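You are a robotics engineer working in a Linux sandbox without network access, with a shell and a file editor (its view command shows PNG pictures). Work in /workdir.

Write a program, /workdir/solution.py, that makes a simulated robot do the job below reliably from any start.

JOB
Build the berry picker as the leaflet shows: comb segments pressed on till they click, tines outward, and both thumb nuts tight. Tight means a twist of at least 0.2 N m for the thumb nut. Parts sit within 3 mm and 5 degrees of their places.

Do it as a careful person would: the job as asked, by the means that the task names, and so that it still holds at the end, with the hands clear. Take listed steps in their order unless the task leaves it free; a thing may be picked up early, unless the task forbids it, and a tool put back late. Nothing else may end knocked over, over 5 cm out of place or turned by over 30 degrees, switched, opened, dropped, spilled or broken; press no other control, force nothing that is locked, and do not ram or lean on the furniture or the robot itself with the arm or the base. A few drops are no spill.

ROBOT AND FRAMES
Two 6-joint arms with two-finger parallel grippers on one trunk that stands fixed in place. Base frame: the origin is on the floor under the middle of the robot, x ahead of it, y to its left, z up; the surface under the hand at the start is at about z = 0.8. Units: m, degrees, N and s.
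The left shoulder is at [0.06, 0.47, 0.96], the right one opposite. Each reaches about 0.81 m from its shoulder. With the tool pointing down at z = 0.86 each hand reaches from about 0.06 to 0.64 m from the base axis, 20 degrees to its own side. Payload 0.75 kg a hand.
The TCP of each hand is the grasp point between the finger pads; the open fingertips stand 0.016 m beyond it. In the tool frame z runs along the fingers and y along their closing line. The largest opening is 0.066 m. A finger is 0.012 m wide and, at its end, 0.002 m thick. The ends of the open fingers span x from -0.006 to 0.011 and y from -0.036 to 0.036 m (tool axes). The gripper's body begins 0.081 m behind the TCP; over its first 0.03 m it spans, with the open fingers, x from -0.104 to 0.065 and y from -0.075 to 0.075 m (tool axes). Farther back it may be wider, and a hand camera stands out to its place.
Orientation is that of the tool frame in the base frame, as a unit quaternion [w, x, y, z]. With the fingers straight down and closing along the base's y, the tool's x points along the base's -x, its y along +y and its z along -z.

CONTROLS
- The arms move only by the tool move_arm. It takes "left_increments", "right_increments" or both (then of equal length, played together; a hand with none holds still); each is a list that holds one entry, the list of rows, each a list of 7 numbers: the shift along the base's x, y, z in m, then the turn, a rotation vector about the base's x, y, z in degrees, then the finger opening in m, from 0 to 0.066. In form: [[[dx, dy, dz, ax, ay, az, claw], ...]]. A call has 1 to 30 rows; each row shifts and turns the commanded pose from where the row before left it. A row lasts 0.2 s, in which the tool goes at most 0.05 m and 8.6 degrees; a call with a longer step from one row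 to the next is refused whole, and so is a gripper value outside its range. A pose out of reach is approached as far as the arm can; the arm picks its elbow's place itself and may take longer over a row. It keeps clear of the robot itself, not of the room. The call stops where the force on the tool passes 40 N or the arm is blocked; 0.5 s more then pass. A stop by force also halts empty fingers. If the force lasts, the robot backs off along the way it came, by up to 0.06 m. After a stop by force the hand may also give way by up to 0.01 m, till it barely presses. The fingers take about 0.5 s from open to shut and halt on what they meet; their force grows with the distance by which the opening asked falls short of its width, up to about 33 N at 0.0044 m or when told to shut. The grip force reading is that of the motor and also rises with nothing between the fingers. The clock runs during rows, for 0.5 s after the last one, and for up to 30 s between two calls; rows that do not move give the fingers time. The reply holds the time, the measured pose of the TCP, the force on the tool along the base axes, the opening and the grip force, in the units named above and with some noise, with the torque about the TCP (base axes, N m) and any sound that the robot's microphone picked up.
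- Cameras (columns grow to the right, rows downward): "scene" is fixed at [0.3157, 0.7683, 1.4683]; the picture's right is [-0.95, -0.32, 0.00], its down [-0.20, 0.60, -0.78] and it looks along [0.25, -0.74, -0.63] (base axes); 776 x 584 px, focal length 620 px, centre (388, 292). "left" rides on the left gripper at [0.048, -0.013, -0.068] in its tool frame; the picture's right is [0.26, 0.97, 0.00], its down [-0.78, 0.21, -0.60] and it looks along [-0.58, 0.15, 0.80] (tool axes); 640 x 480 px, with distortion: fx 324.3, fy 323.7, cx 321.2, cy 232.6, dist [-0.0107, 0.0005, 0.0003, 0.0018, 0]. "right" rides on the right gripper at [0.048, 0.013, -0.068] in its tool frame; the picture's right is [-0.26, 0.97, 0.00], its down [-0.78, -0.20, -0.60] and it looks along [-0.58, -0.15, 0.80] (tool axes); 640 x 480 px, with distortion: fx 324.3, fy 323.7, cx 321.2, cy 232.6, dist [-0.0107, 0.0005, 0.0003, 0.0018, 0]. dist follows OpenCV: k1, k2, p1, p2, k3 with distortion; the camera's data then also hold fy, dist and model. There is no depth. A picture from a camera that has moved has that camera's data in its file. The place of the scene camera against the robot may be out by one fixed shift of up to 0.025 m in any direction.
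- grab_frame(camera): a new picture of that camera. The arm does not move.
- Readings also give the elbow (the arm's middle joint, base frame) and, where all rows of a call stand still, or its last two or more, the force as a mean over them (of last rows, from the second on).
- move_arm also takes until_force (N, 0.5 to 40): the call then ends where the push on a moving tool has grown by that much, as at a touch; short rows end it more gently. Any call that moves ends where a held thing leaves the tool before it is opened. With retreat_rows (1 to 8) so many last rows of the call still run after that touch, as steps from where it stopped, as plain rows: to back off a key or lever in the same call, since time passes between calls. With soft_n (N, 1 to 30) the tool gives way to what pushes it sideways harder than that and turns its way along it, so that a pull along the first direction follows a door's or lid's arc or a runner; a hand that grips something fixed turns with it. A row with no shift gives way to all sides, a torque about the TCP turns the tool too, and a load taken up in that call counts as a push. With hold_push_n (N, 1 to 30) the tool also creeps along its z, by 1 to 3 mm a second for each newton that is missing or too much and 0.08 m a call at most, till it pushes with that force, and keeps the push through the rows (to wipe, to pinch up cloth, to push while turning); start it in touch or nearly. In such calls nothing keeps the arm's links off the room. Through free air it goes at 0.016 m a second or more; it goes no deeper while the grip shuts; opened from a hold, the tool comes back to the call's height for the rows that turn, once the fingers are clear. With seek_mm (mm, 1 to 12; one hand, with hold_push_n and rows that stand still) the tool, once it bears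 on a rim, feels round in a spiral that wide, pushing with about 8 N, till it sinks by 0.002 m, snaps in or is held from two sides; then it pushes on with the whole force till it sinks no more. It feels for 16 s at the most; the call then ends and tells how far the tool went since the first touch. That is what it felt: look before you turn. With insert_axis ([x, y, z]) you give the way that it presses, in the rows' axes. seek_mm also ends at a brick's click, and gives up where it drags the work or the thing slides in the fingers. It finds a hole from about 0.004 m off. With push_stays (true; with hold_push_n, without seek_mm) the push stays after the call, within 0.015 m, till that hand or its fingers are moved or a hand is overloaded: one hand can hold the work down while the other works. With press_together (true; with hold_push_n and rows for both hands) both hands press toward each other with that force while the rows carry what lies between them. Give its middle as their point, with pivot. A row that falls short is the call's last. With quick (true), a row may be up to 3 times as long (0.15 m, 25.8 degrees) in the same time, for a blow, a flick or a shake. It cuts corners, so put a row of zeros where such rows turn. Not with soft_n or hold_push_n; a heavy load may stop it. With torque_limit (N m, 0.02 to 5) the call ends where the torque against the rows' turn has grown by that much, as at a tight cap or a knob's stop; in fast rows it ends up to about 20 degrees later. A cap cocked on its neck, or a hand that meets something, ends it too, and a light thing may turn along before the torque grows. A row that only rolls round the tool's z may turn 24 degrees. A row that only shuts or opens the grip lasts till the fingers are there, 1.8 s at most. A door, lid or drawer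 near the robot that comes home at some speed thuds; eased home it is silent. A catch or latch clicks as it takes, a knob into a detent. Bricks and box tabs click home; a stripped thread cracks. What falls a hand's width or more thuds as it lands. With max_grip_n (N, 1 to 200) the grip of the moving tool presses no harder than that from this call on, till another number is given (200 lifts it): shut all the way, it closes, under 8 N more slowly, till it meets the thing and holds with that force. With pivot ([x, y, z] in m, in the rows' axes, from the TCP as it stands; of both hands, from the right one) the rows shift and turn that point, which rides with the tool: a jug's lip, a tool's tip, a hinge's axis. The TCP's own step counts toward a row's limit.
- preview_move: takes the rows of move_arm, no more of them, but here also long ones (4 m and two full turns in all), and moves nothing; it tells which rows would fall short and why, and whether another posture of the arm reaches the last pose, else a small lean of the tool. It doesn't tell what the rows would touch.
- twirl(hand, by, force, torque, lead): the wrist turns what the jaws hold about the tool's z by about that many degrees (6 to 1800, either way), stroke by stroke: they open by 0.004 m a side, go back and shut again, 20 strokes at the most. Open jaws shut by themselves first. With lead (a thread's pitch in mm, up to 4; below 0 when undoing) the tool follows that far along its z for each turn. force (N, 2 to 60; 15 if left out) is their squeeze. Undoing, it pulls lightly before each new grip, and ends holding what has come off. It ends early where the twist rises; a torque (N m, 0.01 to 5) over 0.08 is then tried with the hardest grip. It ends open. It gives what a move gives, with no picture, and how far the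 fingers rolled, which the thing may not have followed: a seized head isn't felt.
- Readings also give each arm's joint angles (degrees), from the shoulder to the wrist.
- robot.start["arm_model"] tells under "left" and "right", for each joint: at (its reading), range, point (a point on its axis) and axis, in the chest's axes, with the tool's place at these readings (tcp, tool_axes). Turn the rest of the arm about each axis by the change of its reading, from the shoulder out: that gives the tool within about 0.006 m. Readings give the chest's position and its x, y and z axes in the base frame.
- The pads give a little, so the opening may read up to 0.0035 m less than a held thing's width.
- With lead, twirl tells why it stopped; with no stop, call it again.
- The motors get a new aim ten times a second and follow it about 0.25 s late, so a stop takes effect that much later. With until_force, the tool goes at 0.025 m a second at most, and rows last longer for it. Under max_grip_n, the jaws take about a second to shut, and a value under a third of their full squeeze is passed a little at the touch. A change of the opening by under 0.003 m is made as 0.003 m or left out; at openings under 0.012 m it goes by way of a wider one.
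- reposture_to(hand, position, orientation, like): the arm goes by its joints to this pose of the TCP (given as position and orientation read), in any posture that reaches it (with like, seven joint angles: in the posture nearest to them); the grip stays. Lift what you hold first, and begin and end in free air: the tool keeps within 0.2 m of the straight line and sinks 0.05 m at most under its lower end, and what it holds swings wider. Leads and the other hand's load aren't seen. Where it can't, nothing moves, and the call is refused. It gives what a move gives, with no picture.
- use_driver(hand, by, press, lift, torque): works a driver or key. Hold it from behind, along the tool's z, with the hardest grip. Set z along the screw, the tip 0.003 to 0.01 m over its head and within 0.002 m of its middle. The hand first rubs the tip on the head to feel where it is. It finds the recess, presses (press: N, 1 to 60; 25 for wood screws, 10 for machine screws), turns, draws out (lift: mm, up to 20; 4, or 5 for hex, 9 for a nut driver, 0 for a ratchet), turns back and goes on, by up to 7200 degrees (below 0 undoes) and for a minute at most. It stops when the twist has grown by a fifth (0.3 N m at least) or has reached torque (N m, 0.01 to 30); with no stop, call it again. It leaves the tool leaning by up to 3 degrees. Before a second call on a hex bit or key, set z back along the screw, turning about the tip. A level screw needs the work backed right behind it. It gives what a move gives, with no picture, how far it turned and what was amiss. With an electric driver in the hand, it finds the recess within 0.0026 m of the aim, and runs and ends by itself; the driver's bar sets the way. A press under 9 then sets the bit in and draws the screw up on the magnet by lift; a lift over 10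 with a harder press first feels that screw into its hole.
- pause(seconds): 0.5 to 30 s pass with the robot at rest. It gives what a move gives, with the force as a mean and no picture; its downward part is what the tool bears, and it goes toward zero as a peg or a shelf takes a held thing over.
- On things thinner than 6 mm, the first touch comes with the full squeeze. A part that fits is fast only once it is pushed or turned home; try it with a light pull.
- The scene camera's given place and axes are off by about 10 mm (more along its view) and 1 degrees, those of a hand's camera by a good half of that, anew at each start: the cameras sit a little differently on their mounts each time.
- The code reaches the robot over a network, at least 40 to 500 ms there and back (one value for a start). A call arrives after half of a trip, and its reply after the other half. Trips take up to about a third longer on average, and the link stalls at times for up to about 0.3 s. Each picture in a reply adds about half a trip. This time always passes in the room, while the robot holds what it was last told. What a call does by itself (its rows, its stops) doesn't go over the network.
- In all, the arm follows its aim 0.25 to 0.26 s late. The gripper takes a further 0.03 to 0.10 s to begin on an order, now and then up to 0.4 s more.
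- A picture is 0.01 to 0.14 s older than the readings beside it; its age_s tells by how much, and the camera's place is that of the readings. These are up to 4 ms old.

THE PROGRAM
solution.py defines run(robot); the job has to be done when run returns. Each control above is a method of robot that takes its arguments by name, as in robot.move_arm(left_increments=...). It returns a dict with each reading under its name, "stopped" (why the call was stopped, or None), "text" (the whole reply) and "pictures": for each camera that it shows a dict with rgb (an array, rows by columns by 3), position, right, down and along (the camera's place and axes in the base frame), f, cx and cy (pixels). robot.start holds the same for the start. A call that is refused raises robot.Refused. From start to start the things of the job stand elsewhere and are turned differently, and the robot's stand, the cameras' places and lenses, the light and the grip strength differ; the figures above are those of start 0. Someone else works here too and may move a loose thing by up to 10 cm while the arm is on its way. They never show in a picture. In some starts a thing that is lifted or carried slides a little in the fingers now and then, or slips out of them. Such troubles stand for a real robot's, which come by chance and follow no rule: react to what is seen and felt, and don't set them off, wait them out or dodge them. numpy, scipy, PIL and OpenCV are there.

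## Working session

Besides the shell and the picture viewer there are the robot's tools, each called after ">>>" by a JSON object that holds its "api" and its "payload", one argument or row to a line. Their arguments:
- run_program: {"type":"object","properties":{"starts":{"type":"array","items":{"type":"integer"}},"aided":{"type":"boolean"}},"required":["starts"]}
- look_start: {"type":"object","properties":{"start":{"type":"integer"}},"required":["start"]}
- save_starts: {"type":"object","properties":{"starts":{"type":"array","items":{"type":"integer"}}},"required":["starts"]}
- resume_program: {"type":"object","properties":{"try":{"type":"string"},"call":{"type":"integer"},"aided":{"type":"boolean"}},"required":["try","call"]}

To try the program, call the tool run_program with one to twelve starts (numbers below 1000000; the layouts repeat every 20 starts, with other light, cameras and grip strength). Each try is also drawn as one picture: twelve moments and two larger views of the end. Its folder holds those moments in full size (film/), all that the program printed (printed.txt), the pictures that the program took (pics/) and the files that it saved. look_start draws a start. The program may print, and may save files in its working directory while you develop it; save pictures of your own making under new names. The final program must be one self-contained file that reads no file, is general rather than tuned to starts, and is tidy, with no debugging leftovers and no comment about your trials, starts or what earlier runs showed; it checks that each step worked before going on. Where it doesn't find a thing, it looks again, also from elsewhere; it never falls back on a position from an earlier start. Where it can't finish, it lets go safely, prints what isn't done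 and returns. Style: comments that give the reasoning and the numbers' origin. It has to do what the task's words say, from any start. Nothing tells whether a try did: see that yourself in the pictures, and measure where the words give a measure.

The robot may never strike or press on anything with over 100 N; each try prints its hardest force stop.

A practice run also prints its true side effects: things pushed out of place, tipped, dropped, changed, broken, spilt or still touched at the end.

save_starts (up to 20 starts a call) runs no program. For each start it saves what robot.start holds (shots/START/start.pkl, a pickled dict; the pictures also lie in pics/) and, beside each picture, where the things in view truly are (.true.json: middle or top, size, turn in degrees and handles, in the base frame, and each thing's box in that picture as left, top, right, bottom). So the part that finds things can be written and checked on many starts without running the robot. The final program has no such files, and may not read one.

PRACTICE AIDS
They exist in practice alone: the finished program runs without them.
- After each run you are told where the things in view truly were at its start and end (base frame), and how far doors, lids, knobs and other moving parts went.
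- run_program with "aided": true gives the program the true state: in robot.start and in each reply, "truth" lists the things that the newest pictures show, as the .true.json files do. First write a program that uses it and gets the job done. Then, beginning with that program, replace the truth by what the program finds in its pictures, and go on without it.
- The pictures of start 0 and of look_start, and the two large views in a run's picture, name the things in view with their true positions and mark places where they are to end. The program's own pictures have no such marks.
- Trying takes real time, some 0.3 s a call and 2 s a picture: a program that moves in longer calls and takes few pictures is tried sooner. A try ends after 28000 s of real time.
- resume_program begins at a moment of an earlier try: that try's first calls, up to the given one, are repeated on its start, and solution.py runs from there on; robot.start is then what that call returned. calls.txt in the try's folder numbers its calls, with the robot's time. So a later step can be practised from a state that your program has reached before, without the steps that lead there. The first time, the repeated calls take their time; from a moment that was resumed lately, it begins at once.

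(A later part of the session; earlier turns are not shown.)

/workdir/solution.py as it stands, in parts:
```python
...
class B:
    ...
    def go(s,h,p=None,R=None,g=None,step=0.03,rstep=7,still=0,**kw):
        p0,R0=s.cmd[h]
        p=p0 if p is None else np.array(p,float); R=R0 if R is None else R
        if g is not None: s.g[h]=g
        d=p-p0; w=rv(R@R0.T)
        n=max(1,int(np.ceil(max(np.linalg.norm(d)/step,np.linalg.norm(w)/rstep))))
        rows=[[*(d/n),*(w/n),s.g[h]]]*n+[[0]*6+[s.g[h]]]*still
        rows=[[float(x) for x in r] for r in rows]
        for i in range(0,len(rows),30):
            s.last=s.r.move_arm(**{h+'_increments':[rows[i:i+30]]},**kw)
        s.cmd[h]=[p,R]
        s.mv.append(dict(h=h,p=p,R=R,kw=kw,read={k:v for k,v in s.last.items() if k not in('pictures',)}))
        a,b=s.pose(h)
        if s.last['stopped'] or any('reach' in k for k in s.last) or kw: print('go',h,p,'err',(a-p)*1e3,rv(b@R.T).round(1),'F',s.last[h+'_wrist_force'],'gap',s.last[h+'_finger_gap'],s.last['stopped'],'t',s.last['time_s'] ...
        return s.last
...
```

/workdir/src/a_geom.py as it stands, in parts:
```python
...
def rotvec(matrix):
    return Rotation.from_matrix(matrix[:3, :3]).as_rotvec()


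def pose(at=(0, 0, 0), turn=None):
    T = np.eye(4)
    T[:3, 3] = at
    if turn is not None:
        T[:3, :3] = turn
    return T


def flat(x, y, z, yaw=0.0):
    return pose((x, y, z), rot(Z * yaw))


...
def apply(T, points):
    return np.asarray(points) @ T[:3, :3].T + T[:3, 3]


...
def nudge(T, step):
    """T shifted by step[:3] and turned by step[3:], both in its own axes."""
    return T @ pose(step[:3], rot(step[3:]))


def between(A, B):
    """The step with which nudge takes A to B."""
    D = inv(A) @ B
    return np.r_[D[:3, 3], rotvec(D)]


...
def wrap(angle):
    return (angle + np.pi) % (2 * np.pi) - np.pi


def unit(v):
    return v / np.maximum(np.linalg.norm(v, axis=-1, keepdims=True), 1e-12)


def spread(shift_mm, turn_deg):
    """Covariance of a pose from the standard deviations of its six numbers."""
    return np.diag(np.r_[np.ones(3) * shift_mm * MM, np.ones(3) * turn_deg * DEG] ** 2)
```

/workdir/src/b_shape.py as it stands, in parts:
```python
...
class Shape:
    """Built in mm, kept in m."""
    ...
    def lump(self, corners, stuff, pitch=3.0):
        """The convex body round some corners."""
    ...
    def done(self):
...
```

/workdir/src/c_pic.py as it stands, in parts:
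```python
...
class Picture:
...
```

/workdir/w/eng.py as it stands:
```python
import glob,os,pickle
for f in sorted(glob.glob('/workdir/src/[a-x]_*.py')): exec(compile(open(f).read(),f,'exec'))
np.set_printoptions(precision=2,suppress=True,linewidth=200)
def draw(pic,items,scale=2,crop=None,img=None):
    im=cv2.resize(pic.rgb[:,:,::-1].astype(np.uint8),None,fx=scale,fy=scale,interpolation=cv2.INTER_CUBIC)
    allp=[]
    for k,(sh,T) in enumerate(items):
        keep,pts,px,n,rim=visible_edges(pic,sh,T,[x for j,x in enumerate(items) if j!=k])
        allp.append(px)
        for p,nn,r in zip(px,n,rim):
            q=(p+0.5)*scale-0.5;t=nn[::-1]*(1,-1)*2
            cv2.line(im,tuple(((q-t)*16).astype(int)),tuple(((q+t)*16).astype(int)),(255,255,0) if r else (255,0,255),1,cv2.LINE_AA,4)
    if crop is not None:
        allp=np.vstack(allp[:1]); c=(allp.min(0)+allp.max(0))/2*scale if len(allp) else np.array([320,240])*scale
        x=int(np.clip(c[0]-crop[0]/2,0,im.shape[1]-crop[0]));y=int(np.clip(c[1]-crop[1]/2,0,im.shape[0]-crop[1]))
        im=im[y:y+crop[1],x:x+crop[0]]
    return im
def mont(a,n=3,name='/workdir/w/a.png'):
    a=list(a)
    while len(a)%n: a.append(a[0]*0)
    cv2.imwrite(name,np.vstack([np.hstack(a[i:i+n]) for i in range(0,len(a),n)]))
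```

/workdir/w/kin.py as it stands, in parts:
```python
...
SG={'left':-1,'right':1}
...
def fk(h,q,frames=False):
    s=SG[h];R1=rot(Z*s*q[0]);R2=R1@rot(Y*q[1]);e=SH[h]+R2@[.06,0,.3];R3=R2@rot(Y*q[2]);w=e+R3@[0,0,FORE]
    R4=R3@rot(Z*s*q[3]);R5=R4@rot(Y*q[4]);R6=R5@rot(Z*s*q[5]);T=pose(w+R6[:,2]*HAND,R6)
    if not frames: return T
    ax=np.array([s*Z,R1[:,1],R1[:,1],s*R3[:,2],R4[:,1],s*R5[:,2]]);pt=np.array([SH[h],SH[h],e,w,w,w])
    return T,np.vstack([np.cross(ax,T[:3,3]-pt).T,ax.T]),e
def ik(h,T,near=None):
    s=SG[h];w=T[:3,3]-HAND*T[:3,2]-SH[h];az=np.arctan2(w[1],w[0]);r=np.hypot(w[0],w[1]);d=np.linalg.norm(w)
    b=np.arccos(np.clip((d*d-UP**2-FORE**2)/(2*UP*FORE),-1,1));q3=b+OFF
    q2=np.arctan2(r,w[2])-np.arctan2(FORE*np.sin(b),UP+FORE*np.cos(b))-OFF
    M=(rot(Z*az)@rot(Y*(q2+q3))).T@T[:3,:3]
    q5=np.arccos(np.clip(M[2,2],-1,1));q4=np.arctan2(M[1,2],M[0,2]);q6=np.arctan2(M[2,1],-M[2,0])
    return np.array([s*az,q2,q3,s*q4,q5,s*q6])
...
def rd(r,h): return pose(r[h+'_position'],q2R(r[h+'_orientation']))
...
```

View /workdir/start0/pics/000_scene.png

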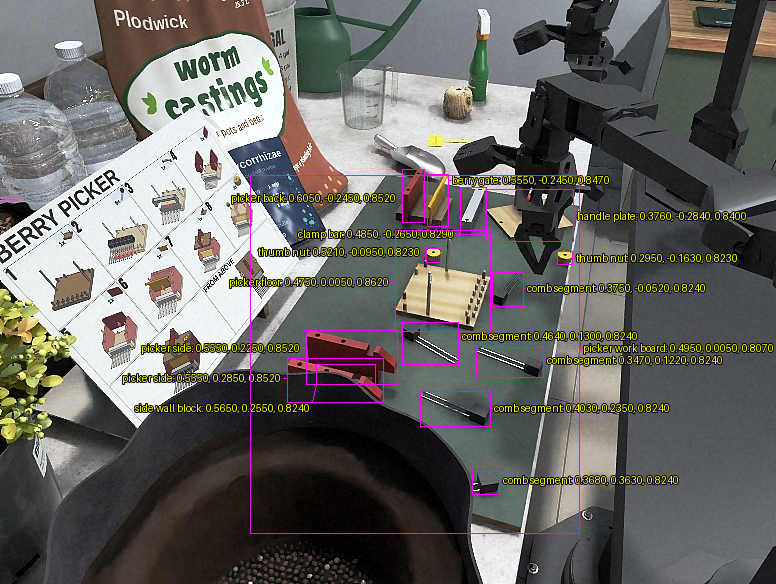

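```bash
cd /workdir && cat w/t10.py w/t11.py w/t12.py w/mont.py w/lay.py; ls runs/* shots/0 shots/0/pics | head -80
```

```text
from kin import *
from scipy.optimize import least_squares
from t8 import OUT
MO={}
for (run,h),D in OUT.items():
    Q=[ik(h,d['tcp']) for d in D];sc=np.r_[[MM]*3,[DEG]*3]
    m0=nudge(inv(D[0]['tcp'])@D[0]['told'],np.mean([between(inv(D[0]['tcp'])@D[0]['told'],inv(d['tcp'])@d['told']) for d in D],0))
    def res(x):
        x=x.reshape(3,6);o=[]
        for d,q in zip(D,Q):
            T=fk(h,q+x[0]*DEG);mount=inv(d['tcp'])@d['told']
            cam=pose(SH[h])@nudge(np.eye(4),x[2]*sc)@pose(-SH[h])@T@nudge(mount,x[1]*sc)
            o.append(between(inv(cam)@d['W'],d['T'])/sc/[.25,.25,.35,.13,.13,.06])
        return np.r_[np.ravel(o),(x/np.array([[2]*6,[6]*3+[.5]*3,[3]*3+[.5]*3])).ravel()]
    r=least_squares(res,np.zeros(18));C=np.linalg.inv(r.jac.T@r.jac)[6:12,6:12]*np.outer(sc,sc)
    MO[run,h]=(nudge(m0,r.x[6:12]*sc),C);print(run,h,m0[:3,3]*1e3,MO[run,h][0][:3,3]*1e3,r.x.reshape(3,6).ravel(),np.sqrt(np.diag(C))/sc)
    print(m0[:3,:3].T.round(4).tolist())
pickle.dump(MO,open('mounts.pkl','wb'))
L=pickle.load(open('../runs/005_start2/log.pkl','rb'));M=MO['005_start2','left'][0];p=Picture(L[22]['pic'])
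def tri(obs,s):
    def res(x): return np.ravel([p.project(apply(inv(M),np.array([x[0],s*(g/2+x[1]),x[2]])*MM))-uv for g,uv in obs])
    r=least_squares(res,[0,0,10]);return r.x,r.fun
print(tri([(66,(211,172)),(50.2,(241,180)),(26.1,(285,190)),(18.2,(299,193))],-1))
print(tri([(66,(442,228)),(50.2,(416,219)),(26.1,(378,211)),(18.2,(363,208))],1))
print(tri([(66,(430,256)),(50.2,(401,246)),(26.1,(365,238)),(18.2,(352,234))],1))
im=[((L[i]['pic']['rgb'][150:330,180:480,::-1]/255.)**.55*255).astype(np.uint8) for i in (21,24)]
L2=pickle.load(open('../runs/005_start10/log.pkl','rb'))
im+=[((L2[i]['pic']['rgb'][100:280,180:480,::-1]/255.)**.55*255).astype(np.uint8) for i in (22,52)]
mont([cv2.resize(i,None,fx=2.5,fy=2.5,interpolation=cv2.INTER_CUBIC) for i in im],2)
from kin import *
from scipy.optimize import least_squares
MO=pickle.load(open('mounts.pkl','rb'));sc=np.r_[[MM]*3,[DEG]*3]
names='x0 x1 z0 z1 ty a0 a1 b1 by ay tx'.split();P0=np.array([-3,8.5,15.5,15.5,2,-12,17,15,16,0,0.])
def segs(P,g,s):
    x0,x1,z0,z1,ty,a0,a1,b1,by,ay,tx=P
    V=dict(A=(x0,0,z0),B=(x1,0,z1),C=(x1+tx,ty,z1),a=(a0,ay,-25),b=(a1,ay,-25),c=(b1,by,-25))
    V={k:np.array([v[0],s*(v[1]+g/2),v[2]])*MM for k,v in V.items()}
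    return [(V['A'],V['a'],14),(V['A'],V['B'],6),(V['B'],V['C'],2),(V['C'],V['c'],14),(V['B'],V['b'],8)]
def pts(P,g):
    o=[];t=[]
    for s in(-1,1):
        for a,b,n in segs(P,g,s):
            for u in (np.arange(n)+.5)/n: o.append(a+(b-a)*u);t.append(unit(b-a))
    return np.array(o),np.array(t)
V=[];keys=list(MO)
for k,(run,h) in enumerate(keys):
    L=pickle.load(open(f'../runs/{run}/log.pkl','rb'));LL=[l for l in L if l['cam']==h]
    for l in LL[18:27]: V.append((k,Picture(l['pic']),l['read'][h+'_finger_gap']*1e3))
x=np.r_[P0,np.zeros(24)]
def T_(x,k): return inv(nudge(MO[keys[k]][0],x[11+6*k:17+6*k]*sc))
crease=np.tile(np.r_[np.zeros(36),np.ones(8)],2)>0
for w in (14,10,8,6,4,3,2,1.5,1,1):
    obs=[]
    for k,p,g in V:
        o,t=pts(x[:11],g);T=T_(x,k);px=p.project(apply(T,o));n=unit(p.project(apply(T,o+t*2e-4))-px)[:,::-1]*(1,-1)
        worth,where=edge_profiles(p,px,n,np.full(len(px),METAL),np.ones(len(px),bool),int(2.5*w)+1)
        st=np.arange(worth.shape[1])-worth.shape[1]//2
        dark=np.minimum(*[p.sample(px[:,None]+n[:,None]*(st+e)[:,None]).max(-1) for e in(-3,3)])<75
        sh=worth*dark*np.exp(-.5*(where/w)**2);j=sh.argmax(1);i=np.arange(len(j))
        obs.append((px+n*where[i,j][:,None],n,np.sqrt(sh[i,j])*p.shows(px)*np.where(crease,.0 if w>2 else 1,1)))
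    def res(x):
        r=[((p.project(apply(T_(x,k),pts(x[:11],g)[0]))-q)*n).sum(1)*ww/max(w,2)*.5 for (k,p,g),(q,n,ww) in zip(V,obs)]
        return np.r_[np.concatenate(r),(x[:11]-P0)/6,np.concatenate([np.linalg.solve(np.linalg.cholesky(MO[keys[k]][1]+spread(.3,.05)),x[11+6*k:17+6*k]*sc) for k in range(4)])]
    r=least_squares(res,x,max_nfev=4);x=r.x
print(dict(zip(names,x[:11].round(2).tolist())));print(x[11:].reshape(4,6),np.mean([o[2]**2 for o in obs]))
pickle.dump({keys[k]:inv(T_(x,k)) for k in range(4)},open('mounts2.pkl','wb'))
out=[]
for k,p,g in (V[3],V[7],V[9+6],V[18+2],V[27+3],V[27+8]):
    im=((p.rgb[:,:,::-1]/255)**.55*255).astype(np.uint8).copy()
    for q in p.project(apply(T_(x,k),pts(x[:11],g)[0])): cv2.circle(im,tuple((q*16).astype(int)),24,(0,0,255),-1,cv2.LINE_AA,4)
    out.append(im[100:])
mont(out,3)
from eng import *
MO=pickle.load(open('mounts2.pkl','rb'));out=[]
class R: pass
for (run,h),idx in zip(MO,([24,27],[53],[26],[50,54])):
    L=pickle.load(open(f'../runs/{run}/log.pkl','rb'));r=R();r.start=pickle.load(open(f'../shots/{run.split("start")[1]}/start.pkl','rb'))
    a=Arm(r,h);m=a.mount.copy()
    for i in idx:
        p=Picture(L[i]['pic']);p.gap=L[i]['read'][h+'_finger_gap']
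        A=adjoint(inv(inv(m)));C=A@np.diag(ARM_DOUBT[6:12]**2)@A.T
        f=fit(p,make_blades(p.gap),inv(m),C);f=fit(p,make_blades(p.gap),f.T,C*.1)
        print(run,h,p.gap,f.score,f.count,between(MO[run,h],inv(f.T))*np.r_[[1e3]*3,[57.3]*3])
        a.errors[6:12]=between(m,MO[run,h]);a.mask_fingers(p,0)
        im=((p.rgb[:,:,::-1]/255)**.55*255).astype(np.uint8).copy();cv2.drawContours(im,cv2.findContours((~p.free).astype(np.uint8),cv2.RETR_LIST,1)[0],-1,(0,0,255));out.append(cv2.resize(im[100:],None,fx=.75,fy=.75))
mont(out,3)
import pickle,cv2,numpy as np,sys
L=pickle.load(open(sys.argv[1],'rb'))
idx=[int(i) for i in sys.argv[2].split(',')]
a=[np.ascontiguousarray(L[i]['pic']['rgb'][:480,:640,::-1]) for i in idx]
for i,x in zip(idx,a): cv2.putText(x,str(i),(5,470),0,0.8,(0,255,255),2)
n=2 if len(a)<=4 else 3
while len(a)%n: a.append(a[0]*0)
cv2.imwrite('w/a.png',np.vstack([np.hstack(a[i:i+n]) for i in range(0,len(a),n)]))
print([(i,l['name']) for i,l in enumerate(L)])
import json,pickle,numpy as np,collections
D=collections.defaultdict(list)
for i in range(20):
    T={}
    for c in ['scene','left','right']:
        for t in json.load(open(f'shots/{i}/pics/000_{c}.true.json'))['things']:
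            T[(t['name'],tuple(t['centre']))]=t
    b=[t for t in T.values() if t['name']=='picker floor'][0]
    a=np.radians(b['yaw']+90);R=np.array([[np.cos(a),np.sin(a)],[-np.sin(a),np.cos(a)]])
    s=pickle.load(open(f'shots/{i}/start.pkl','rb'))
    print(i,b['centre'],b['yaw'],np.round(s['left_position'],2),np.round(s['right_position'],2),s['pictures']['left']['f'],s['pictures']['left']['rgb'].shape)
    for t in T.values():
        p=R@(np.array(t['centre'][:2])-b['centre'][:2])
        D[t['name']].append((i,int(round(p[0]*1e3)),int(round(p[1]*1e3)),int(t['yaw']-b['yaw']-90),t['size'],t['tilt']))
for k,v in D.items():
    print(k,set((tuple(x[4]),x[5]) for x in v)); 
    if k in('comb segment','thumb nut','handle plate'):print('   ',' '.join('%d:%d,%d,%d'%x[:4] for x in v))
    else:
        a=np.array([x[1:4] for x in v]);print('   ',a.min(0),a.max(0),len(a))
runs/002_start0:
calls.txt
film
film.png
log.pkl
pics
printed.txt
solution.py

runs/003_start0:
calls.txt
film
film.png
log.pkl
pics
printed.txt
solution.py

runs/004_start7:
calls.txt
film
film.png
log.pkl
pics
printed.txt
solution.py

runs/005_start10:
calls.txt
film
film.png
log.pkl
mv.pkl
pics
printed.txt
solution.py

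runs/005_start2:
calls.txt
film
film.png
log.pkl
mv.pkl
pics
printed.txt
solution.py

shots/0:
pics
start.pkl

shots/0/pics:
000_left.json
000_left.png
000_left.true.json
000_right.json
000_right.png
000_right.true.json
000_scene.json
000_scene.png
000_scene.true.json
```

```bash
cd /workdir && python - <<'E'
import pickle,numpy as np
M=pickle.load(open('runs/005_start2/mv.pkl','rb'))
print(M[3]['read']['text'])
print(M[3]['read'].keys())
s=pickle.load(open('shots/2/start.pkl','rb'))
print(s['arm_model']['right'])
print(s.keys())
E
head -c 1500 runs/005_start2/calls.txt; cat w/kin.py
```

```text
time_s: 9.8
left_position: [0.2967, -0.0614, 0.9911]
left_orientation: [0.189, -0.335, 0.915, -0.119]
left_wrist_force: [-4.9, 18.5, -4.2]
left_mean force: [-4.99, 17.51, -4.15]
left_moment: [-0.08, 0.04, -0.19]
left_finger_gap: 0.066
left_gripper_force: 0.1
left_joint angles: [73.5, 39.2, 0.0, 47.8, -22.7, 80.8, 114.9]
left_elbow: [0.127, 0.2441, 1.155]
right_position: [0.2188, -0.3577, 1.0851]
right_orientation: [-0.005, -0.002, 1.0, -0.003]
right_wrist_force: [4.9, 4.9, 3.9]
right_mean force: [3.89, 4.51, 4.25]
right_moment: [0.06, -0.01, -0.07]
right_finger_gap: 0.066
right_gripper_force: 0.0
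right_joint angles: [35.2, -30.5, 0.0, 113.5, 0.0, 97.7, 35.0]
right_elbow: [-0.0221, -0.528, 1.249]
left joints allow a turn about the tool's z of: [290.0, -60.0]
chest position: [-0.0001, 0.0, 0.96]
chest axes: [[1.0, 0.0, 0.0], [0.0, 1.0, 0.0], [0.0, 0.0, 1.0]]
dict_keys(['stopped', 'text', 'time_s', 'left_position', 'left_orientation', 'left_wrist_force', 'left_mean force', 'left_moment', 'left_finger_gap', 'left_gripper_force', 'left_joint angles', 'left_elbow', 'right_position', 'right_orientation', 'right_wrist_force', 'right_mean force', 'right_moment', 'right_finger_gap', 'right_gripper_force', 'right_joint angles', 'right_elbow', "left joints allow a turn about the tool's z of", 'chest position', 'chest axes', 'truth'])
{'at': [49.41, 2.58, 0.0, 80.38, 0.03, 98.31, 49.28], 'range': [[-175.0, 175.0], [-104.0, 70.0], [0.0, 0.0], [2.0, 178.0], [-175.0, 175.0], [-105.0, 126.0], [-175.0, 175.0]], 'point': [[0.06, -0.47, -0.048], [0.06, -0.47, 0.0], [0.06, -0.47, 0.0], [0.1075, -0.4146, 0.297], [0.2366, -0.2638, 0.3216], [0.3012, -0.1885, 0.3338], [0.2996, -0.1902, 0.2291]], 'axis': [[0.0, 0.0, 1.0], [-0.7594, 0.6506, 0.0], [0.0, 0.0, 0.0], [-0.7594, 0.6506, 0.0], [0.6457, 0.7537, 0.1227], [-0.7595, 0.6505, 0.0005], [-0.0147, -0.0164, -0.9998]], 'slides': [False, False, False, False, False, False, False], 'tcp': [0.2983, -0.1918, 0.1341], 'tool_axes': [[-0.9999, -0.0014, 0.0139], [-0.0017, 0.9999, -0.0164], [-0.0139, -0.0164, -0.9998]]}
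dict_keys(['stopped', 'text', 'time_s', 'left_position', 'left_orientation', 'left_wrist_force', 'left_moment', 'left_finger_gap', 'left_gripper_force', 'left_joint angles', 'left_elbow', 'right_position', 'right_orientation', 'right_wrist_force', 'right_moment', 'right_finger_gap', 'right_gripper_force', 'right_joint angles', 'right_elbow', 'chest position', 'chest axes', 'pictures', 'arm_model'])
1 2.1 s move_arm
2 4.5 s move_arm
3 4.7 s grab_frame
4 6.6 s move_arm
5 6.9 s grab_frame
6 9.8 s move_arm
7 10.3 s grab_frame
8 12.6 s move_arm
9 12.9 s grab_frame
10 17.6 s move_arm
11 17.9 s grab_frame
12 20.4 s move_arm
13 20.6 s grab_frame
14 24.1 s move_arm
15 24.4 s grab_frame
16 28.9 s move_arm
17 29.1 s grab_frame
18 31.5 s move_arm
19 31.7 s grab_frame
20 34.4 s move_arm
21 34.6 s grab_frame
22 36.8 s move_arm
23 37.1 s grab_frame
24 39.8 s move_arm
25 40.0 s grab_frame
26 42.7 s move_arm
27 43.0 s grab_frame
28 47.3 s move_arm
29 47.5 s grab_frame
30 50.4 s move_arm
31 50.7 s grab_frame
32 52.8 s move_arm
33 53.1 s grab_frame
34 56.2 s move_arm
35 56.5 s grab_frame
36 59.0 s move_arm
37 59.3 s grab_frame
38 62.2 s move_arm
39 62.5 s grab_frame
40 65.2 s move_arm
41 65.5 s grab_frame
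42 68.4 s move_arm
43 68.7 s grab_frame
44 71.2 s move_arm
45 71.4 s grab_frame
46 74.8 s move_arm
47 77.2 s move_arm
48 77.5 s grab_frame
49 80.0 s move_arm
50 80.2 s grab_frame
51 82.7 s move_arm
52 83.0 s grab_frame
53 85.5 s move_arm
54 85.8 s grab_frame
55 88.3 s move_arm
56 88.6 s grab_frame
57 91.2 s move_arm
58 91.4 s grab_frame
59 93.3 s move_arm
60 94.3 s move_arm
61 95.3 s move_arm
62 96.2 s move_arm
63 97.2 s move_arm
64 98.2 s move_arm
65 99.2 s move_arm
66 100.1 s move_arm
67 101.1 s move_arm
68 102.0 s move_arm
69 103.1 s move_arm
70 104.1 s move_arm
71 105.1 s move_arm
72 106.1 s move_arm
73 107.1 s move_arm
74 108.1 s move_arm
75 109.0 s move_arm
76 110.0 s move_arm
77 1from eng import *
SH={'left':np.array([0.06,0.47,0.96]),'right':np.array([0.06,-0.47,0.96])}
SG={'left':-1,'right':1}
UP=np.hypot(.3,.06);OFF=np.arctan2(.06,.3);FORE=.3;HAND=.1998
def fk(h,q,frames=False):
    s=SG[h];R1=rot(Z*s*q[0]);R2=R1@rot(Y*q[1]);e=SH[h]+R2@[.06,0,.3];R3=R2@rot(Y*q[2]);w=e+R3@[0,0,FORE]
    R4=R3@rot(Z*s*q[3]);R5=R4@rot(Y*q[4]);R6=R5@rot(Z*s*q[5]);T=pose(w+R6[:,2]*HAND,R6)
    if not frames: return T
    ax=np.array([s*Z,R1[:,1],R1[:,1],s*R3[:,2],R4[:,1],s*R5[:,2]]);pt=np.array([SH[h],SH[h],e,w,w,w])
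    return T,np.vstack([np.cross(ax,T[:3,3]-pt).T,ax.T]),e
def ik(h,T,near=None):
    s=SG[h];w=T[:3,3]-HAND*T[:3,2]-SH[h];az=np.arctan2(w[1],w[0]);r=np.hypot(w[0],w[1]);d=np.linalg.norm(w)
    b=np.arccos(np.clip((d*d-UP**2-FORE**2)/(2*UP*FORE),-1,1));q3=b+OFF
    q2=np.arctan2(r,w[2])-np.arctan2(FORE*np.sin(b),UP+FORE*np.cos(b))-OFF
    M=(rot(Z*az)@rot(Y*(q2+q3))).T@T[:3,:3]
    q5=np.arccos(np.clip(M[2,2],-1,1));q4=np.arctan2(M[1,2],M[0,2]);q6=np.arctan2(M[2,1],-M[2,0])
    return np.array([s*az,q2,q3,s*q4,q5,s*q6])
def q2R(q): return Rotation.from_quat([q[1],q[2],q[3],q[0]]).as_matrix()
def rd(r,h): return pose(r[h+'_position'],q2R(r[h+'_orientation']))
if __name__=='__main__':
    L=pickle.load(open('../runs/004_start7/log.pkl','rb'))
    for l in L[::5]:
        h=l['cam']
        if h=='scene':continue
        q=np.array(l['read'][h+'_joint angles'])[[0,1,3,4,5,6]];T=rd(l['read'],h);qq=ik(h,T)
        print(h,qq/DEG-q,(fk(h,qq,True)[2]-l['read'][h+'_elbow'])*1e3)
```

```bash
cd /workdir/w && cat > t13.py <<'E'
from kin import *
for run in ('005_start2','005_start10'):
  M=pickle.load(open(f'../runs/{run}/mv.pkl','rb'))
  for h in('left','right'):
    D=[m for m in M if m['h']==h]
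    A=np.array([ik(h,pose(m['p'],m['R'])) for m in D]);Q=np.array([ik(h,rd(m['read'],h)) for m in D])
    # last direction: from the last third of the straight path
    dirs=[]
    for a,b in zip(D,D[1:]):
        R=rot(rotvec(a['R']@b['R'].T)*.25)@b['R'];dirs.append(ik(h,pose(b['p'],b['R']))-ik(h,pose(b['p']*.75+a['p']*.25,R)))
    dirs=np.array(dirs);A=A[1:];dq=np.diff(Q,axis=0);Q=Q[1:]
    ext=np.array([fk(h,q)[:3,2]@[np.cos(SG[h]*q[0]),np.sin(SG[h]*q[0]),0] for q in Q])
    lat=np.array([fk(h,q)[:3,2]@[-np.sin(SG[h]*q[0]),np.cos(SG[h]*q[0]),0] for q in Q])
    for j in range(6):
        ok=(abs(dirs[:,j])>1.2*DEG)|((abs(dq[:,j])>.3*DEG)&(abs(dq[:,j])<3*DEG))
        d=np.where(abs(dirs[:,j])>1.2*DEG,np.sign(dirs[:,j]),np.sign(dq[:,j]))
        F={0:[],1:[np.sin(Q[:,1]+.2),np.sin(Q[:,1]+Q[:,2])],2:[np.sin(Q[:,1]+Q[:,2]),ext],3:[lat],4:[ext],5:[]}[j]
        F=np.c_[tuple([d]+F)] if F else d[:,None]
        y=wrap(A-Q)[:,j]/DEG;c=np.linalg.lstsq(F[ok],y[ok],rcond=None)[0]
        print(run,h,j,ok.sum(),c,'rms %.2f'%np.std(F[ok]@c-y[ok]))
E
python t13.py
```

```text
005_start2 left 0 27 [0.08] rms 0.31
005_start2 left 1 36 [ 0.74 -0.65  0.29] rms 0.46
005_start2 left 2 73 [ 0.61 -1.25  1.44] rms 0.56
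005_start2 left 3 49 [0.15 0.11] rms 0.73
005_start2 left 4 66 [ 0.14 -0.53] rms 0.67
005_start2 left 5 40 [0.25] rms 0.58
005_start2 right 0 27 [0.15] rms 0.32
005_start2 right 1 47 [ 0.63 -0.79 -0.05] rms 0.43
005_start2 right 2 79 [ 0.47 -0.23  0.43] rms 0.59
005_start2 right 3 46 [ 0.18 -1.48] rms 0.54
005_start2 right 4 69 [ 0.02 -2.57] rms 0.71
005_start2 right 5 48 [0.3] rms 0.41
005_start10 left 0 23 [0.17] rms 0.33
005_start10 left 1 38 [ 0.75 -0.64  0.42] rms 0.39
005_start10 left 2 78 [ 0.59 -0.96  0.66] rms 0.60
005_start10 left 3 43 [0.21 0.12] rms 0.76
005_start10 left 4 80 [ 0.05 -1.63] rms 0.67
005_start10 left 5 41 [0.4] rms 0.63
005_start10 right 0 23 [0.22] rms 0.26
005_start10 right 1 45 [ 0.73 -1.8   0.44] rms 0.51
005_start10 right 2 87 [ 0.48 -0.48  1.65] rms 0.68
005_start10 right 3 49 [ 0.21 -0.18] rms 0.53
005_start10 right 4 76 [ 0.06 -3.1 ] rms 0.70
005_start10 right 5 44 [0.34] rms 0.56
```

```bash
cd /workdir && cat > src/d_arm.py <<'E'

# ---------------------------------------------------------------------------
# The arms. Joints are (waist, shoulder, elbow, forearm roll, wrist pitch, tool roll).
# Poses are kept in the work frame: that of the picker's floor where it was first seen.
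# ---------------------------------------------------------------------------
UPPER = np.array([0.06, 0.0, 0.3])      # shoulder to elbow at rest, from arm_model
FOREARM, HAND = 0.3, 0.1998             # elbow to wrist, wrist to TCP
DOWN = np.diag([-1.0, 1.0, -1.0])       # the tool pointing down, its camera toward the robot
TIP = np.array([3.3, 0, 16]) * MM       # middle of the fingertips' edge in the tool frame
OPEN = 0.066
# A joint stays put till its aim leads it by about this much (friction over stiffness), as
# measured by stepping the arms to and fro. Each arm refines the figures as it goes.
BAND = np.array([0.34, 0.66, 0.58, 0.17, 0.14, 0.36]) * DEG
# What is unknown about an arm before it has seen anything, as standard deviations after the
# manual's figures: six joint zeros, the camera's place on the hand, the robot's place.
ARM_DOUBT = np.r_[np.array([1, 1, 1, 2.5, 2.5, 4]) * DEG, [7 * MM] * 3, [0.6 * DEG] * 3,
                  np.array([15, 15, 8]) * MM, np.array([0.4, 0.4, 2]) * DEG]
# What these 18 numbers leave unexplained of a well-seen pose.
ARM_NOISE = spread(0.3, 0.1)


def finger_pieces(gap):
    """Corners (mm, tool frame) of the fingers' blades and of their thick roots."""
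    blade = [(x, y, 16) for x in (-1.7, 8.3) for y in (0, 1.6)]
    neck = [(x, y, -25) for x in (-16.4, 16.4) for y in (4.1, 19.7)]
    root = [(x, y, z) for x, z in ((-23, -34), (23, -32), (-27, -46), (27, -44), (-25, -81), (25, -81))
            for y in (3, 30 if z > -40 else 38)]
    return [(np.array(piece) + (0, gap / MM / 2, 0)) * (1, side, 1)
            for piece in (blade + neck, neck + root) for side in (-1, 1)]


def make_blades(gap):
    s = Shape()
    for piece in finger_pieces(gap)[:2]:
        s.lump(piece, BLACK, pitch=1.5)
    return s.done()


def glide(A, B, shift=10 * MM, turn=4 * DEG):
    """Poses on the straight way from A to B, in steps no longer than given."""
    way, swing = B[:3, 3] - A[:3, 3], rotvec(B @ inv(A))
    count = int(max(np.linalg.norm(way) / shift, np.linalg.norm(swing) / turn)) + 1
    return np.array([pose(A[:3, 3] + way * s, rot(swing * s) @ A[:3, :3])
                     for s in np.arange(1, count + 1) / count])


class Arm:
    def __init__(self, robot, name):
        self.robot, self.name = robot, name
        self.sign = -1 if name == 'left' else 1
        start = robot.start
        self.shoulder = np.add(start['chest position'], start['arm_model'][name]['point'][1])
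        self.base = np.eye(4)
        self.errors, self.doubt, self.sightings = np.zeros(18), np.diag(ARM_DOUBT ** 2), []
        self.grip = OPEN
        self.take_readings(start)
        self.mount = inv(self.chain(self.q)) @ Picture(start['pictures'][name]).told
        self.aim, self.goal, self.way = self.q + self.sag(self.q), self.q, np.zeros(6)
        # For each joint: what its aim needs beyond the sag, and its band; with their covariance.
        self.play = np.c_[np.zeros(6), BAND]
        self.play_doubt = np.array([np.diag([0.5 * DEG, 0.3 * b]) ** 2 for b in BAND])

    # ----- kinematics -----
    def chain(self, q, joints=False):
        """The tool's pose for joint angles q as the motors reckon it (and elbow and wrist)."""
        upper = rot(Z * self.sign * q[0]) @ rot(Y * q[1])
        fore = upper @ rot(Y * q[2])
        wrist = fore @ rot(Z * self.sign * q[3]) @ rot(Y * q[4])
        elbow_at = self.shoulder + upper @ UPPER
        wrist_at = elbow_at + fore[:, 2] * FOREARM
        T = pose(wrist_at + wrist[:, 2] * HAND, wrist @ rot(Z * self.sign * q[5]))
        return (T, elbow_at, wrist_at) if joints else T

    def solve(self, T):
        """The inverse of chain, elbow up; T may be a stack of poses."""
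        w = T[..., :3, 3] - HAND * T[..., :3, 2] - self.shoulder
        upper, crank = np.linalg.norm(UPPER), np.arctan2(UPPER[0], UPPER[2])
        heading = np.arctan2(w[..., 1], w[..., 0])
        bend = np.arccos(np.clip(((w ** 2).sum(-1) - upper ** 2 - FOREARM ** 2) / (2 * upper * FOREARM), -1, 1))
        lift = (np.arctan2(np.hypot(w[..., 0], w[..., 1]), w[..., 2])
                - np.arctan2(FOREARM * np.sin(bend), upper + FOREARM * np.cos(bend)))
        fore = Rotation.from_euler('ZY', np.stack([heading, lift + bend], -1).reshape(-1, 2)).as_matrix()
        M = np.swapaxes(fore, 1, 2).reshape(T[..., :3, :3].shape) @ T[..., :3, :3]
        return np.stack([self.sign * heading, lift - crank, bend + crank,
                         self.sign * np.arctan2(M[..., 1, 2], M[..., 0, 2]),
                         np.arccos(np.clip(M[..., 2, 2], -1, 1)),
                         self.sign * np.arctan2(M[..., 2, 1], -M[..., 2, 0])], -1)

    def footing(self, errors=None):
        """The robot's base frame in the work frame."""
        return nudge(np.eye(4), (self.errors if errors is None else errors)[12:]) @ self.base

    def tool_at(self, q, errors=None):
        """Where the tool truly is when the motors read q."""
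        errors = self.errors if errors is None else errors
        return self.footing(errors) @ self.chain(q + errors[:6])

    def lens(self, errors=None):
        """Where the camera truly is in the tool frame."""
        return nudge(self.mount, (self.errors if errors is None else errors)[6:12])

    def joints_for(self, T):
        return self.solve(inv(self.footing()) @ T) - self.errors[:6]

    @property
    def tool(self):
        return self.tool_at(self.q)

    # ----- learning the arm's errors from pictures -----
    def expect(self, q, T, errors=None):
        """A pose in the camera's axes: of the work frame at joint angles q, else of the tool."""
        camera = self.lens(errors) if q is None else self.tool_at(q, errors) @ self.lens(errors)
        return inv(camera) @ T

    def slopes(self, q, T):
        here = self.expect(q, T)
        return np.array([between(here, self.expect(q, T, self.errors + step)) for step in np.eye(18) * 1e-5]).T / 1e-5

    def doubt_of(self, q, T):
        J = self.slopes(q, T)
        return J @ self.doubt @ J.T + ARM_NOISE

    def learn(self, q, T, found):
        """Takes in that a thing at the known pose T was found thus in a picture."""
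        damp = np.linalg.inv(np.eye(6) + found.info @ ARM_NOISE)
        self.sightings.append((q, T, found.T, damp @ found.info, damp @ found.pull))
        for _ in range(3):
            info = np.diag(ARM_DOUBT ** -2.0)
            pull = -info @ self.errors
            for q, T, seen, weight, lean in self.sightings:
                J = self.slopes(q, T)
                info += J.T @ weight @ J
                pull += J.T @ (lean - weight @ between(seen, self.expect(q, T)))
            self.doubt = np.linalg.inv(info)
            self.errors = self.errors + self.doubt @ pull

    # ----- moving -----
    def sag(self, q):
        """By how much the aim has to lead the joints to carry the arm's own weight."""
        return np.array([0, -0.4 * np.sin(q[1] + 0.2) - 0.3, -1.0 * np.sin(q[1] + q[2]), 0, 0, 0]) * DEG

    def aim_for(self, q, way):
        return q + self.sag(q) + self.play[:, 0] + way * self.play[:, 1]

    def take_readings(self, reply):
        w, x, y, z = reply[self.name + '_orientation']
        self.q = self.solve(pose(reply[self.name + '_position'], Rotation.from_quat([x, y, z, w]).as_matrix()))
        self.gap = reply[self.name + '_finger_gap']
        self.reply = reply

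    def anchor(self, q):
        """Goes to q by absolute pose, after which the commanded pose is known exactly."""
        T = self.chain(q)
        x, y, z, w = Rotation.from_matrix(T[:3, :3]).as_quat()
        self.take_readings(self.robot.reposture_to(hand=self.name, position=T[:3, 3].tolist(), orientation=[w, x, y, z],
                                                   like=np.insert(q / DEG, 2, 0).tolist()))
        self.aim, self.goal, self.way = np.array(q), self.q, np.zeros(6)

    def send(self, aims, **options):
        """Sends joint aims as rows; tells whether all of them were played."""
        rows, last = [], self.chain(self.aim)
        for T in [T for q in aims for T in [self.chain(q)]]:
            for step in glide(last, T, 49 * MM, 8.5 * DEG):
                rows.append([*(step[:3, 3] - last[:3, 3]), *rotvec(step @ inv(last)) / DEG, self.grip])
                last = step
        rows = np.round(rows, 6).tolist()
        for i in range(0, len(rows), 30):
            reply = self.robot.move_arm(**{self.name + '_increments': [rows[i:i + 30]]}, **options)
            self.take_readings(reply)
            if reply['stopped'] or any('out of reach' in key for key in reply):
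                self.aim, self.goal, self.way = self.q + self.sag(self.q), self.q, np.zeros(6)
                return False
        self.aim = np.array(aims[-1])
        return True

    def follow(self, path, free=True, rest=1, **options):
        """Takes the joints along a path, each aim leading by the joint's band. If the way is
        free, the place where the joints come to rest tells how much lead they need."""
        before, last, aims = self.q, self.q, []
        for q in path:
            moves = np.abs(q - last) > 0.03 * DEG
            self.way = np.where(moves, np.sign(q - last), self.way)
            last = np.where(moves, q, last)
            aims.append(self.aim_for(last, self.way))
        self.goal = last
        if not self.send(aims + aims[-1:] * rest, **options):
            return False
        travel = np.abs(np.diff([before, *path], axis=0)).sum()
        self.play_doubt[:, 0, 0] += min(travel, 1.0) * (0.25 * DEG) ** 2
        if free:
            miss = self.aim - self.aim_for(self.q, self.way)
            for j in np.flatnonzero(np.abs(self.q - before) > 0.08 * DEG):
                h = np.array([1, self.way[j]])
                gain = self.play_doubt[j] @ h / (h @ self.play_doubt[j] @ h + (0.1 * BAND[j] + 0.02 * DEG) ** 2)
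                self.play[j] += gain * miss[j]
                self.play_doubt[j] -= np.outer(gain, h @ self.play_doubt[j])
        return True

    def line(self, T, shift=20 * MM, turn=6 * DEG, **options):
        return self.follow(self.joints_for(glide(self.tool, T, shift, turn)), **options)

    def swing(self, q, **options):
        count = int(np.max(np.abs(q - self.q) / (np.array([4, 4, 5, 7, 7, 8]) * DEG))) + 1
        return self.follow(np.linspace(self.q, q, count + 1)[1:], **options)

    # ----- seeing -----
    def photo(self):
        picture = Picture(self.robot.grab_frame(camera=self.name)['pictures'][self.name])
        picture.q, picture.gap = self.solve(picture.told @ inv(self.mount)), self.gap
        self.mask_fingers(picture)
        return picture

    def mask_fingers(self, picture, margin=3):
        mask = np.zeros(picture.free.shape, np.uint8)
        for piece in finger_pieces(picture.gap):
            # Points all over the piece, as some of its corners lie behind the lens.
            share = np.linspace(0, 1, 9)[:, None, None, None]
            points = apply(inv(self.lens()), (piece * share + piece[:, None] * (1 - share)).reshape(-1, 3) * MM)
            points = points[points[:, 2] > 6 * MM]
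            pixels = points[:, :2] / points[:, 2:] * picture.f + picture.centre
            cv2.fillConvexPoly(mask, cv2.convexHull(np.round(pixels).astype(np.int32)), 1)
        picture.free = cv2.dilate(mask, np.ones((2 * margin + 1,) * 2, np.uint8)) == 0

E
cat > w/dev.py <<'E'

# ---------------- development helpers (not in the final program) ----------------
import pickle, os, time
np.set_printoptions(precision=2, suppress=True, linewidth=200)
SC = np.r_[[MM] * 3, [DEG] * 3]
class Tap:
    """logs all calls"""
    def __init__(s, robot):
        s.r = robot; s.start = robot.start; s.Refused = robot.Refused; s.calls = []; s.truth = {}; s.tag = ''
        s.note(robot.start)
    def note(s, r):
        if r.get('truth'): s.truth_now = r['truth']
    def __getattr__(s, name):
        f = getattr(s.r, name)
        def g(**kw):
            r = f(**kw); s.note(r)
            s.calls.append(dict(name=name, kw=kw, tag=s.tag, r={k: ({c: {a: b for a, b in p.items() if a != 'rgb'} for c, p in v.items()} if k == 'pictures' else v) for k, v in r.items()}))
            return r
        return g
def true_pose(t):
    n = t['name']; T = flat(*t['centre'], (t['yaw'] + 90) * DEG)
    off = {'picker floor': (0, 0, -47), 'comb segment': (38.5, 0, -9), 'clamp bar': (0, 0, -14), 'picker side': (0, 0, -31), 'picker back': (0, 0, -31),
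           'berry gate': (0, 0, -26), 'handle plate': (0, 0, -26), 'thumb nut': (0, 0, -8)}.get(n, (0, 0, -9))
    return T @ pose(np.array(off) * MM)
def truths(tr, name): return [true_pose(t) for t in tr if t['name'] == name]
def brief(r):
    return ' | '.join(l for l in r['text'].split('\n') if not any(k in l for k in ('_position', '_orientation', '_moment', 'joint angles', '_elbow', 'chest ', 'joints allow', '_gripper_force', '_finger_gap', '_wrist_force', '_mean force')))
E
cat > w/mk.sh <<'E'
#!/bin/bash
# usage: mk.sh extra.py...  -> solution.py
cd /workdir; cat src/[a-x]_*.py "$@" > solution.py; python -c "import ast;ast.parse(open('solution.py').read())"
E
chmod +x w/mk.sh
cat > w/x1.py <<'E'

def aim_cam(arm, target, yaw, dist, up=0.45, lim=0.57):
    """tool pose that shows target above the picture centre, leaning as reach needs"""
    lens = arm.lens(); d = unit(lens[:3, :3] @ np.array([0, -up, 1.0]))
    sh = apply(arm.footing(), arm.shoulder); az = np.arctan2(*(target - sh)[1::-1])
    for t in range(0, 60):
        R = rot(Z * az) @ rot(-Y * t * DEG) @ rot(Z * (yaw - az)) @ DOWN
        T = pose(target - R @ (d * dist + lens[:3, 3]), R)
        if np.linalg.norm(T[:3, 3] - HAND * R[:, 2] - sh) < lim: break
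    return T

def calibrate(arm, robot, PICS):
    I = np.eye(4)
    for k, (yaw, dist) in enumerate([(0, .30), (0, .25), (45, .24), (95, .25), (-40, .26), (-85, .27), (0, .23)]):
        T = aim_cam(arm, np.array([0, 0, .02]), arm.sign * yaw * DEG, dist, lim=.57 - .02 * (k % 3))
        arm.grip = OPEN if k % 2 == 0 else .04
        arm.swing(arm.joints_for(T), rest=2)
        p = arm.photo(); PICS.append(p); p.free[:] = True
        f = fit(p, make_blades(p.gap), arm.expect(None, I), arm.doubt_of(None, I))
        f = fit(p, make_blades(p.gap), f.T, arm.doubt_of(None, I) * .1 + ARM_NOISE)
        if f.score > .4: arm.learn(None, I, f)
        arm.mask_fingers(p)
        C = arm.doubt_of(p.q, I); G = arm.expect(p.q, I)
        g = fit(p, SHAPES['floor'], G, C)
        if k < 2:
            rng = np.random.default_rng(0)
            gs = [fit(p, SHAPES['floor'], nudge(G, np.linalg.cholesky(C) @ rng.normal(size=6) * .8), C * .4) for _ in range(12)]
            g = max(gs + [g], key=lambda f: f.score)
            g = fit(p, SHAPES['floor'], g.T, C * .1)
        print(arm.name, k, 'blades %.2f floor %.2f' % (f.score, g.score), g.count, between(G, g.T) / SC)
        if g.score > .45: arm.learn(p.q, I, g)
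    print(arm.errors / np.r_[[DEG] * 6, SC, SC]); print(np.sqrt(np.diag(arm.doubt)) / np.r_[[DEG] * 6, SC, SC])
E
cat > w/r1.py <<'E'

def run(robot):
    robot = Tap(robot); PICS = []; MV = []
    F = truths(robot.start['truth'], 'picker floor')[0]
    L, R = Arm(robot, 'left'), Arm(robot, 'right')
    old = Arm.send
    def send(s, aims, **o):
        q0 = s.q; ok = old(s, aims, **o); MV.append(dict(h=s.name, tag=robot.tag, aim=s.aim, goal=s.goal, way=s.way, q=s.q, q0=q0, ok=ok, play=s.play.copy(), F=s.reply[s.name + '_wrist_force']))
        if not ok: print('STOP', s.name, robot.tag, brief(s.reply))
        return ok
    Arm.send = send
    try:
        park = {}
        for a in (L, R):
            park[a] = a.solve(pose((.22, -a.sign * .33, 1.12), DOWN)); a.anchor(park[a]); a.base = inv(F)
            print(a.name, brief(a.reply), (a.q - a.aim) / DEG)
        for a in (L, R):
            robot.tag = 'cal'; calibrate(a, robot, PICS)
            if a is L: a.swing(park[a])
        a = R; rng = np.random.default_rng(1)
        for lim in (.55, .595):
            T0 = aim_cam(a, np.array([0, 0.05, .02]), 0, .25, lim=lim)
            for i in range(7):
                T = nudge(T0, rng.normal(size=6) * SC * [4, 4, 4, 1, 1, 1]); robot.tag = 'tiny'
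                o = []
                for k in range(4):
                    a.line(T); e = a.tool[:3, 3] - T[:3, 3]; o.append(e / MM)
                print('tiny', lim, *o, a.reply['right_wrist_force'])
        print(a.play.T / DEG)
        robot.tag = 'stretch'
        sh = apply(a.footing(), a.shoulder); u = unit(np.r_[-sh[:2], 0])
        for r in (.58, .59, .595, .6, .602, .604):
            w = sh + u * np.sqrt(r * r - .19 ** 2) + Z * .19
            T = pose(w - Z * HAND, DOWN); a.line(T); a.line(T)
            print('stretch', r, (a.tool[:3, 3] - T[:3, 3]) / MM, a.q / DEG, a.reply['right_wrist_force'], brief(a.reply))
        a.line(pose(sh + u * .5 + Z * 0, DOWN))
        # body shape: the right hand seen by the left camera
        robot.tag = 'body'
        C = apply(inv(F), np.array([.42, -.12, 1.12]))
        L.grip = OPEN
        for dz, tilt in ((0.0, 62),):
            R0 = rot(Z * -75 * DEG) @ rot(-Y * tilt * DEG) @ DOWN
            d = R0 @ unit(L.lens()[:3, :3] @ np.array([0, -.45, 1.0]))
            T = pose(C + Z * .05 - d * .30 - R0 @ L.lens()[:3, 3], R0)
            a.swing(a.joints_for(pose(C, rot(Z * 15 * DEG) @ DOWN)))
            print(L.joints_for(T) / DEG, T[:3, 3]); L.swing(L.joints_for(T), rest=2)
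            for yaw, g in ((15, OPEN), (60, OPEN), (105, OPEN), (105, .02), (150, .02), (195, .02), (-75, OPEN)):
                a.grip = g; a.swing(a.joints_for(pose(C, rot(Z * yaw * DEG) @ DOWN)), rest=3)
                p = L.photo(); p.other = inv(L.tool_at(p.q) @ L.lens()) @ a.tool; p.ogap = a.gap; PICS.append(p)
        L.swing(park[L])
        # is the floor loose? push a rod sideways with the shut fingers
        robot.tag = 'push'; a.grip = 0
        Rr = rot(Z * 0) @ DOWN
        P = np.array([-.085, -.04, .0]) 
        a.swing(a.joints_for(pose(np.array([0.0115, -.085, .16]) - Rr @ TIP, Rr)))
        for y, z in ((-.085, .1), (-.075, .075), (-.075, .075), (-.066, .075), (-.06, .075), (-.055, .075), (-.05, .075), (-.045, .075), (-.075, .075), (-.075, .16)):
            T = pose(np.array([0.0115, y, z]) - Rr @ TIP, Rr); a.line(T, shift=5 * MM, free=y < -.07)
            p = a.photo(); PICS.append(p)
            print('push', y, (a.tool[:3, 3] - T[:3, 3]) / MM, a.reply['right_wrist_force'], [between(F, t) / SC for t in truths(robot.truth_now, 'picker floor')])
    finally:
        for p in PICS: p.rgb = p.rgb.astype(np.uint8); p.smooth = None
        pickle.dump(([p.__dict__ for p in PICS], MV, robot.calls), open('log.pkl', 'wb'))
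E
w/mk.sh w/dev.py w/x1.py w/r1.py
```

```text
(no output)
```

>>> {"api": "run_program", "payload": {
  "starts": [2],
  "aided": true
}}

```text
start 2: the program ran to its end; ended at 363 s after 158 calls; force stops 0; side effects: none; picture: runs/006_start2/film.png
truly, at the start (base frame, m): clamp bar middle [0.435, -0.315, 0.829], turned -90.0 degrees; picker side middle [0.505, 0.235, 0.852], turned -90.0 degrees; picker side middle [0.505, 0.175, 0.852], turned -90.0 degrees; picker back middle [0.555, -0.295, 0.852], turned -90.0 degrees; berry gate middle [0.505, -0.295, 0.847], turned -90.0 degrees; handle plate middle [0.314, -0.358, 0.84], turned -156.0 degrees; comb segment middle [0.397, 0.311, 0.824], turned 80.0 degrees; comb segment middle [0.501, 0.104, 0.824], turned 58.0 degrees; comb segment middle [0.345, 0.211, 0.824], turned -90.0 degrees; comb segment middle [0.288, 0.166, 0.824], turned -84.0 degrees; comb segment middle [0.345, 0.115, 0.824], turned -90.0 degrees; comb segment middle [0.288, -0.161, 0.824], turned -89.0 degrees; thumb nut middle [0.282, -0.089, 0.823], turned -2.0 degrees; thumb nut middle [0.25, 0.032, 0.823], turned -71.0 degrees; picker floor middle [0.425, -0.045, 0.862], turned -90.0 degrees; picker work board middle [0.445, -0.045, 0.807], turned -90.0 degrees
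truly, at the end (base frame, m): clamp bar middle [0.435, -0.315, 0.829], turned -90.0 degrees; picker side middle [0.505, 0.235, 0.852], turned -90.0 degrees; picker side middle [0.505, 0.175, 0.852], turned -90.0 degrees; picker back middle [0.555, -0.295, 0.852], turned -90.0 degrees; berry gate middle [0.505, -0.295, 0.847], turned -90.0 degrees; handle plate middle [0.314, -0.358, 0.84], turned -156.0 degrees; comb segment middle [0.397, 0.311, 0.824], turned 80.0 degrees; comb segment middle [0.501, 0.104, 0.824], turned 58.0 degrees; comb segment middle [0.345, 0.211, 0.824], turned -90.0 degrees; comb segment middle [0.288, 0.166, 0.824], turned -84.0 degrees; comb segment middle [0.345, 0.115, 0.824], turned -90.0 degrees; comb segment middle [0.288, -0.161, 0.824], turned -89.0 degrees; thumb nut middle [0.282, -0.089, 0.823], turned -2.0 degrees; thumb nut middle [0.25, 0.032, 0.823], turned -71.0 degrees; back wall block middle [0.53, -0.295, 0.824], turned -90.0 degrees; hanger nut middle [0.322, -0.295, 0.534], turned 0.0 degrees
right hand out of reach, approached as far as the arm can: row 16 (row 16: the arm would meet the robot's body; short by 0.003 m and 0.0 degrees) | stops so far: 1
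push -0.075 [-248.24 -227.33  -90.79] [6.0, 3.7, -2.3] [array([0., 0., 0., 0., 0., 0.])]
STOP right push time_s: 238.2 | right hand out of reach, approached as far as the arm can: row 15 (row 15: the arm would meet the robot's body; short by 0.004 m and 0.0 degrees) | stops so far: 1
push -0.075 [-247.62 -224.84  -90.39] [5.6, 3.8, -3.7] [array([0., 0., 0., 0., 0., 0.])]
STOP right push time_s: 255.9 | right hand out of reach, approached as far as the arm can: row 15 (row 15: the arm would meet the robot's body; short by 0.008 m and 0.0 degrees) | stops so far: 1
push -0.066 [-247.57 -230.28  -91.47] [5.9, 4.0, -3.3] [array([0., 0., 0., 0., 0., 0.])]
STOP right push time_s: 273.6 | right hand out of reach, approached as far as the arm can: row 14 (row 14: the arm would meet the robot's body; short by 0.009 m and 0.0 degrees) | stops so far: 1
push -0.06 [-249.18 -235.39  -88.08] [4.6, 4.1, -3.2] [array([0., 0., 0., 0., 0., 0.])]
STOP right push time_s: 291.1 | right hand out of reach, approached as far as the arm can: row 14 (row 14: the arm would meet the robot's body; short by 0.006 m and 0.0 degrees) | stops so far: 1
push -0.055 [-248.94 -238.84  -90.44] [4.7, 4.6, -3.7] [array([0., 0., 0., 0., 0., 0.])]
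STOP right push time_s: 308.7 | right hand out of reach, approached as far as the arm can: row 14 (row 14: the arm would meet the robot's body; short by 0.003 m and 0.0 degrees) | stops so far: 1
push -0.05 [-247.83 -242.65  -91.44] [6.1, 3.8, -4.2] [array([0., 0., 0., 0., 0., 0.])]
STOP right push time_s: 326.1 | right hand out of reach, approached as far as the arm can: row 13 (row 13: the arm would meet the robot's body; short by 0.004 m and 0.0 degrees) | stops so far: 1
push -0.045 [-248.42 -246.06  -89.93] [5.1, 5.0, -3.7] [array([0., 0., 0., 0., 0., 0.])]
STOP right push time_s: 344.1 | right hand out of reach, approached as far as the arm can: row 15 (row 15: the arm would meet the robot's body; short by 0.009 m and 0.0 degrees) | stops so far: 1
push -0.075 [-249.64 -227.5   -90.43] [3.9, 5.6, -3.1] [array([0., 0., 0., 0., 0., 0.])]
STOP right push time_s: 362.0 | right hand out of reach, approached as far as the arm can: row 16 (row 16: the arm would meet the robot's body; short by 0.007 m and 0.0 degrees) | stops so far: 1
push -0.075 [-254.18 -231.45 -148.9 ] [4.3, 6.3, -2.1] []
```

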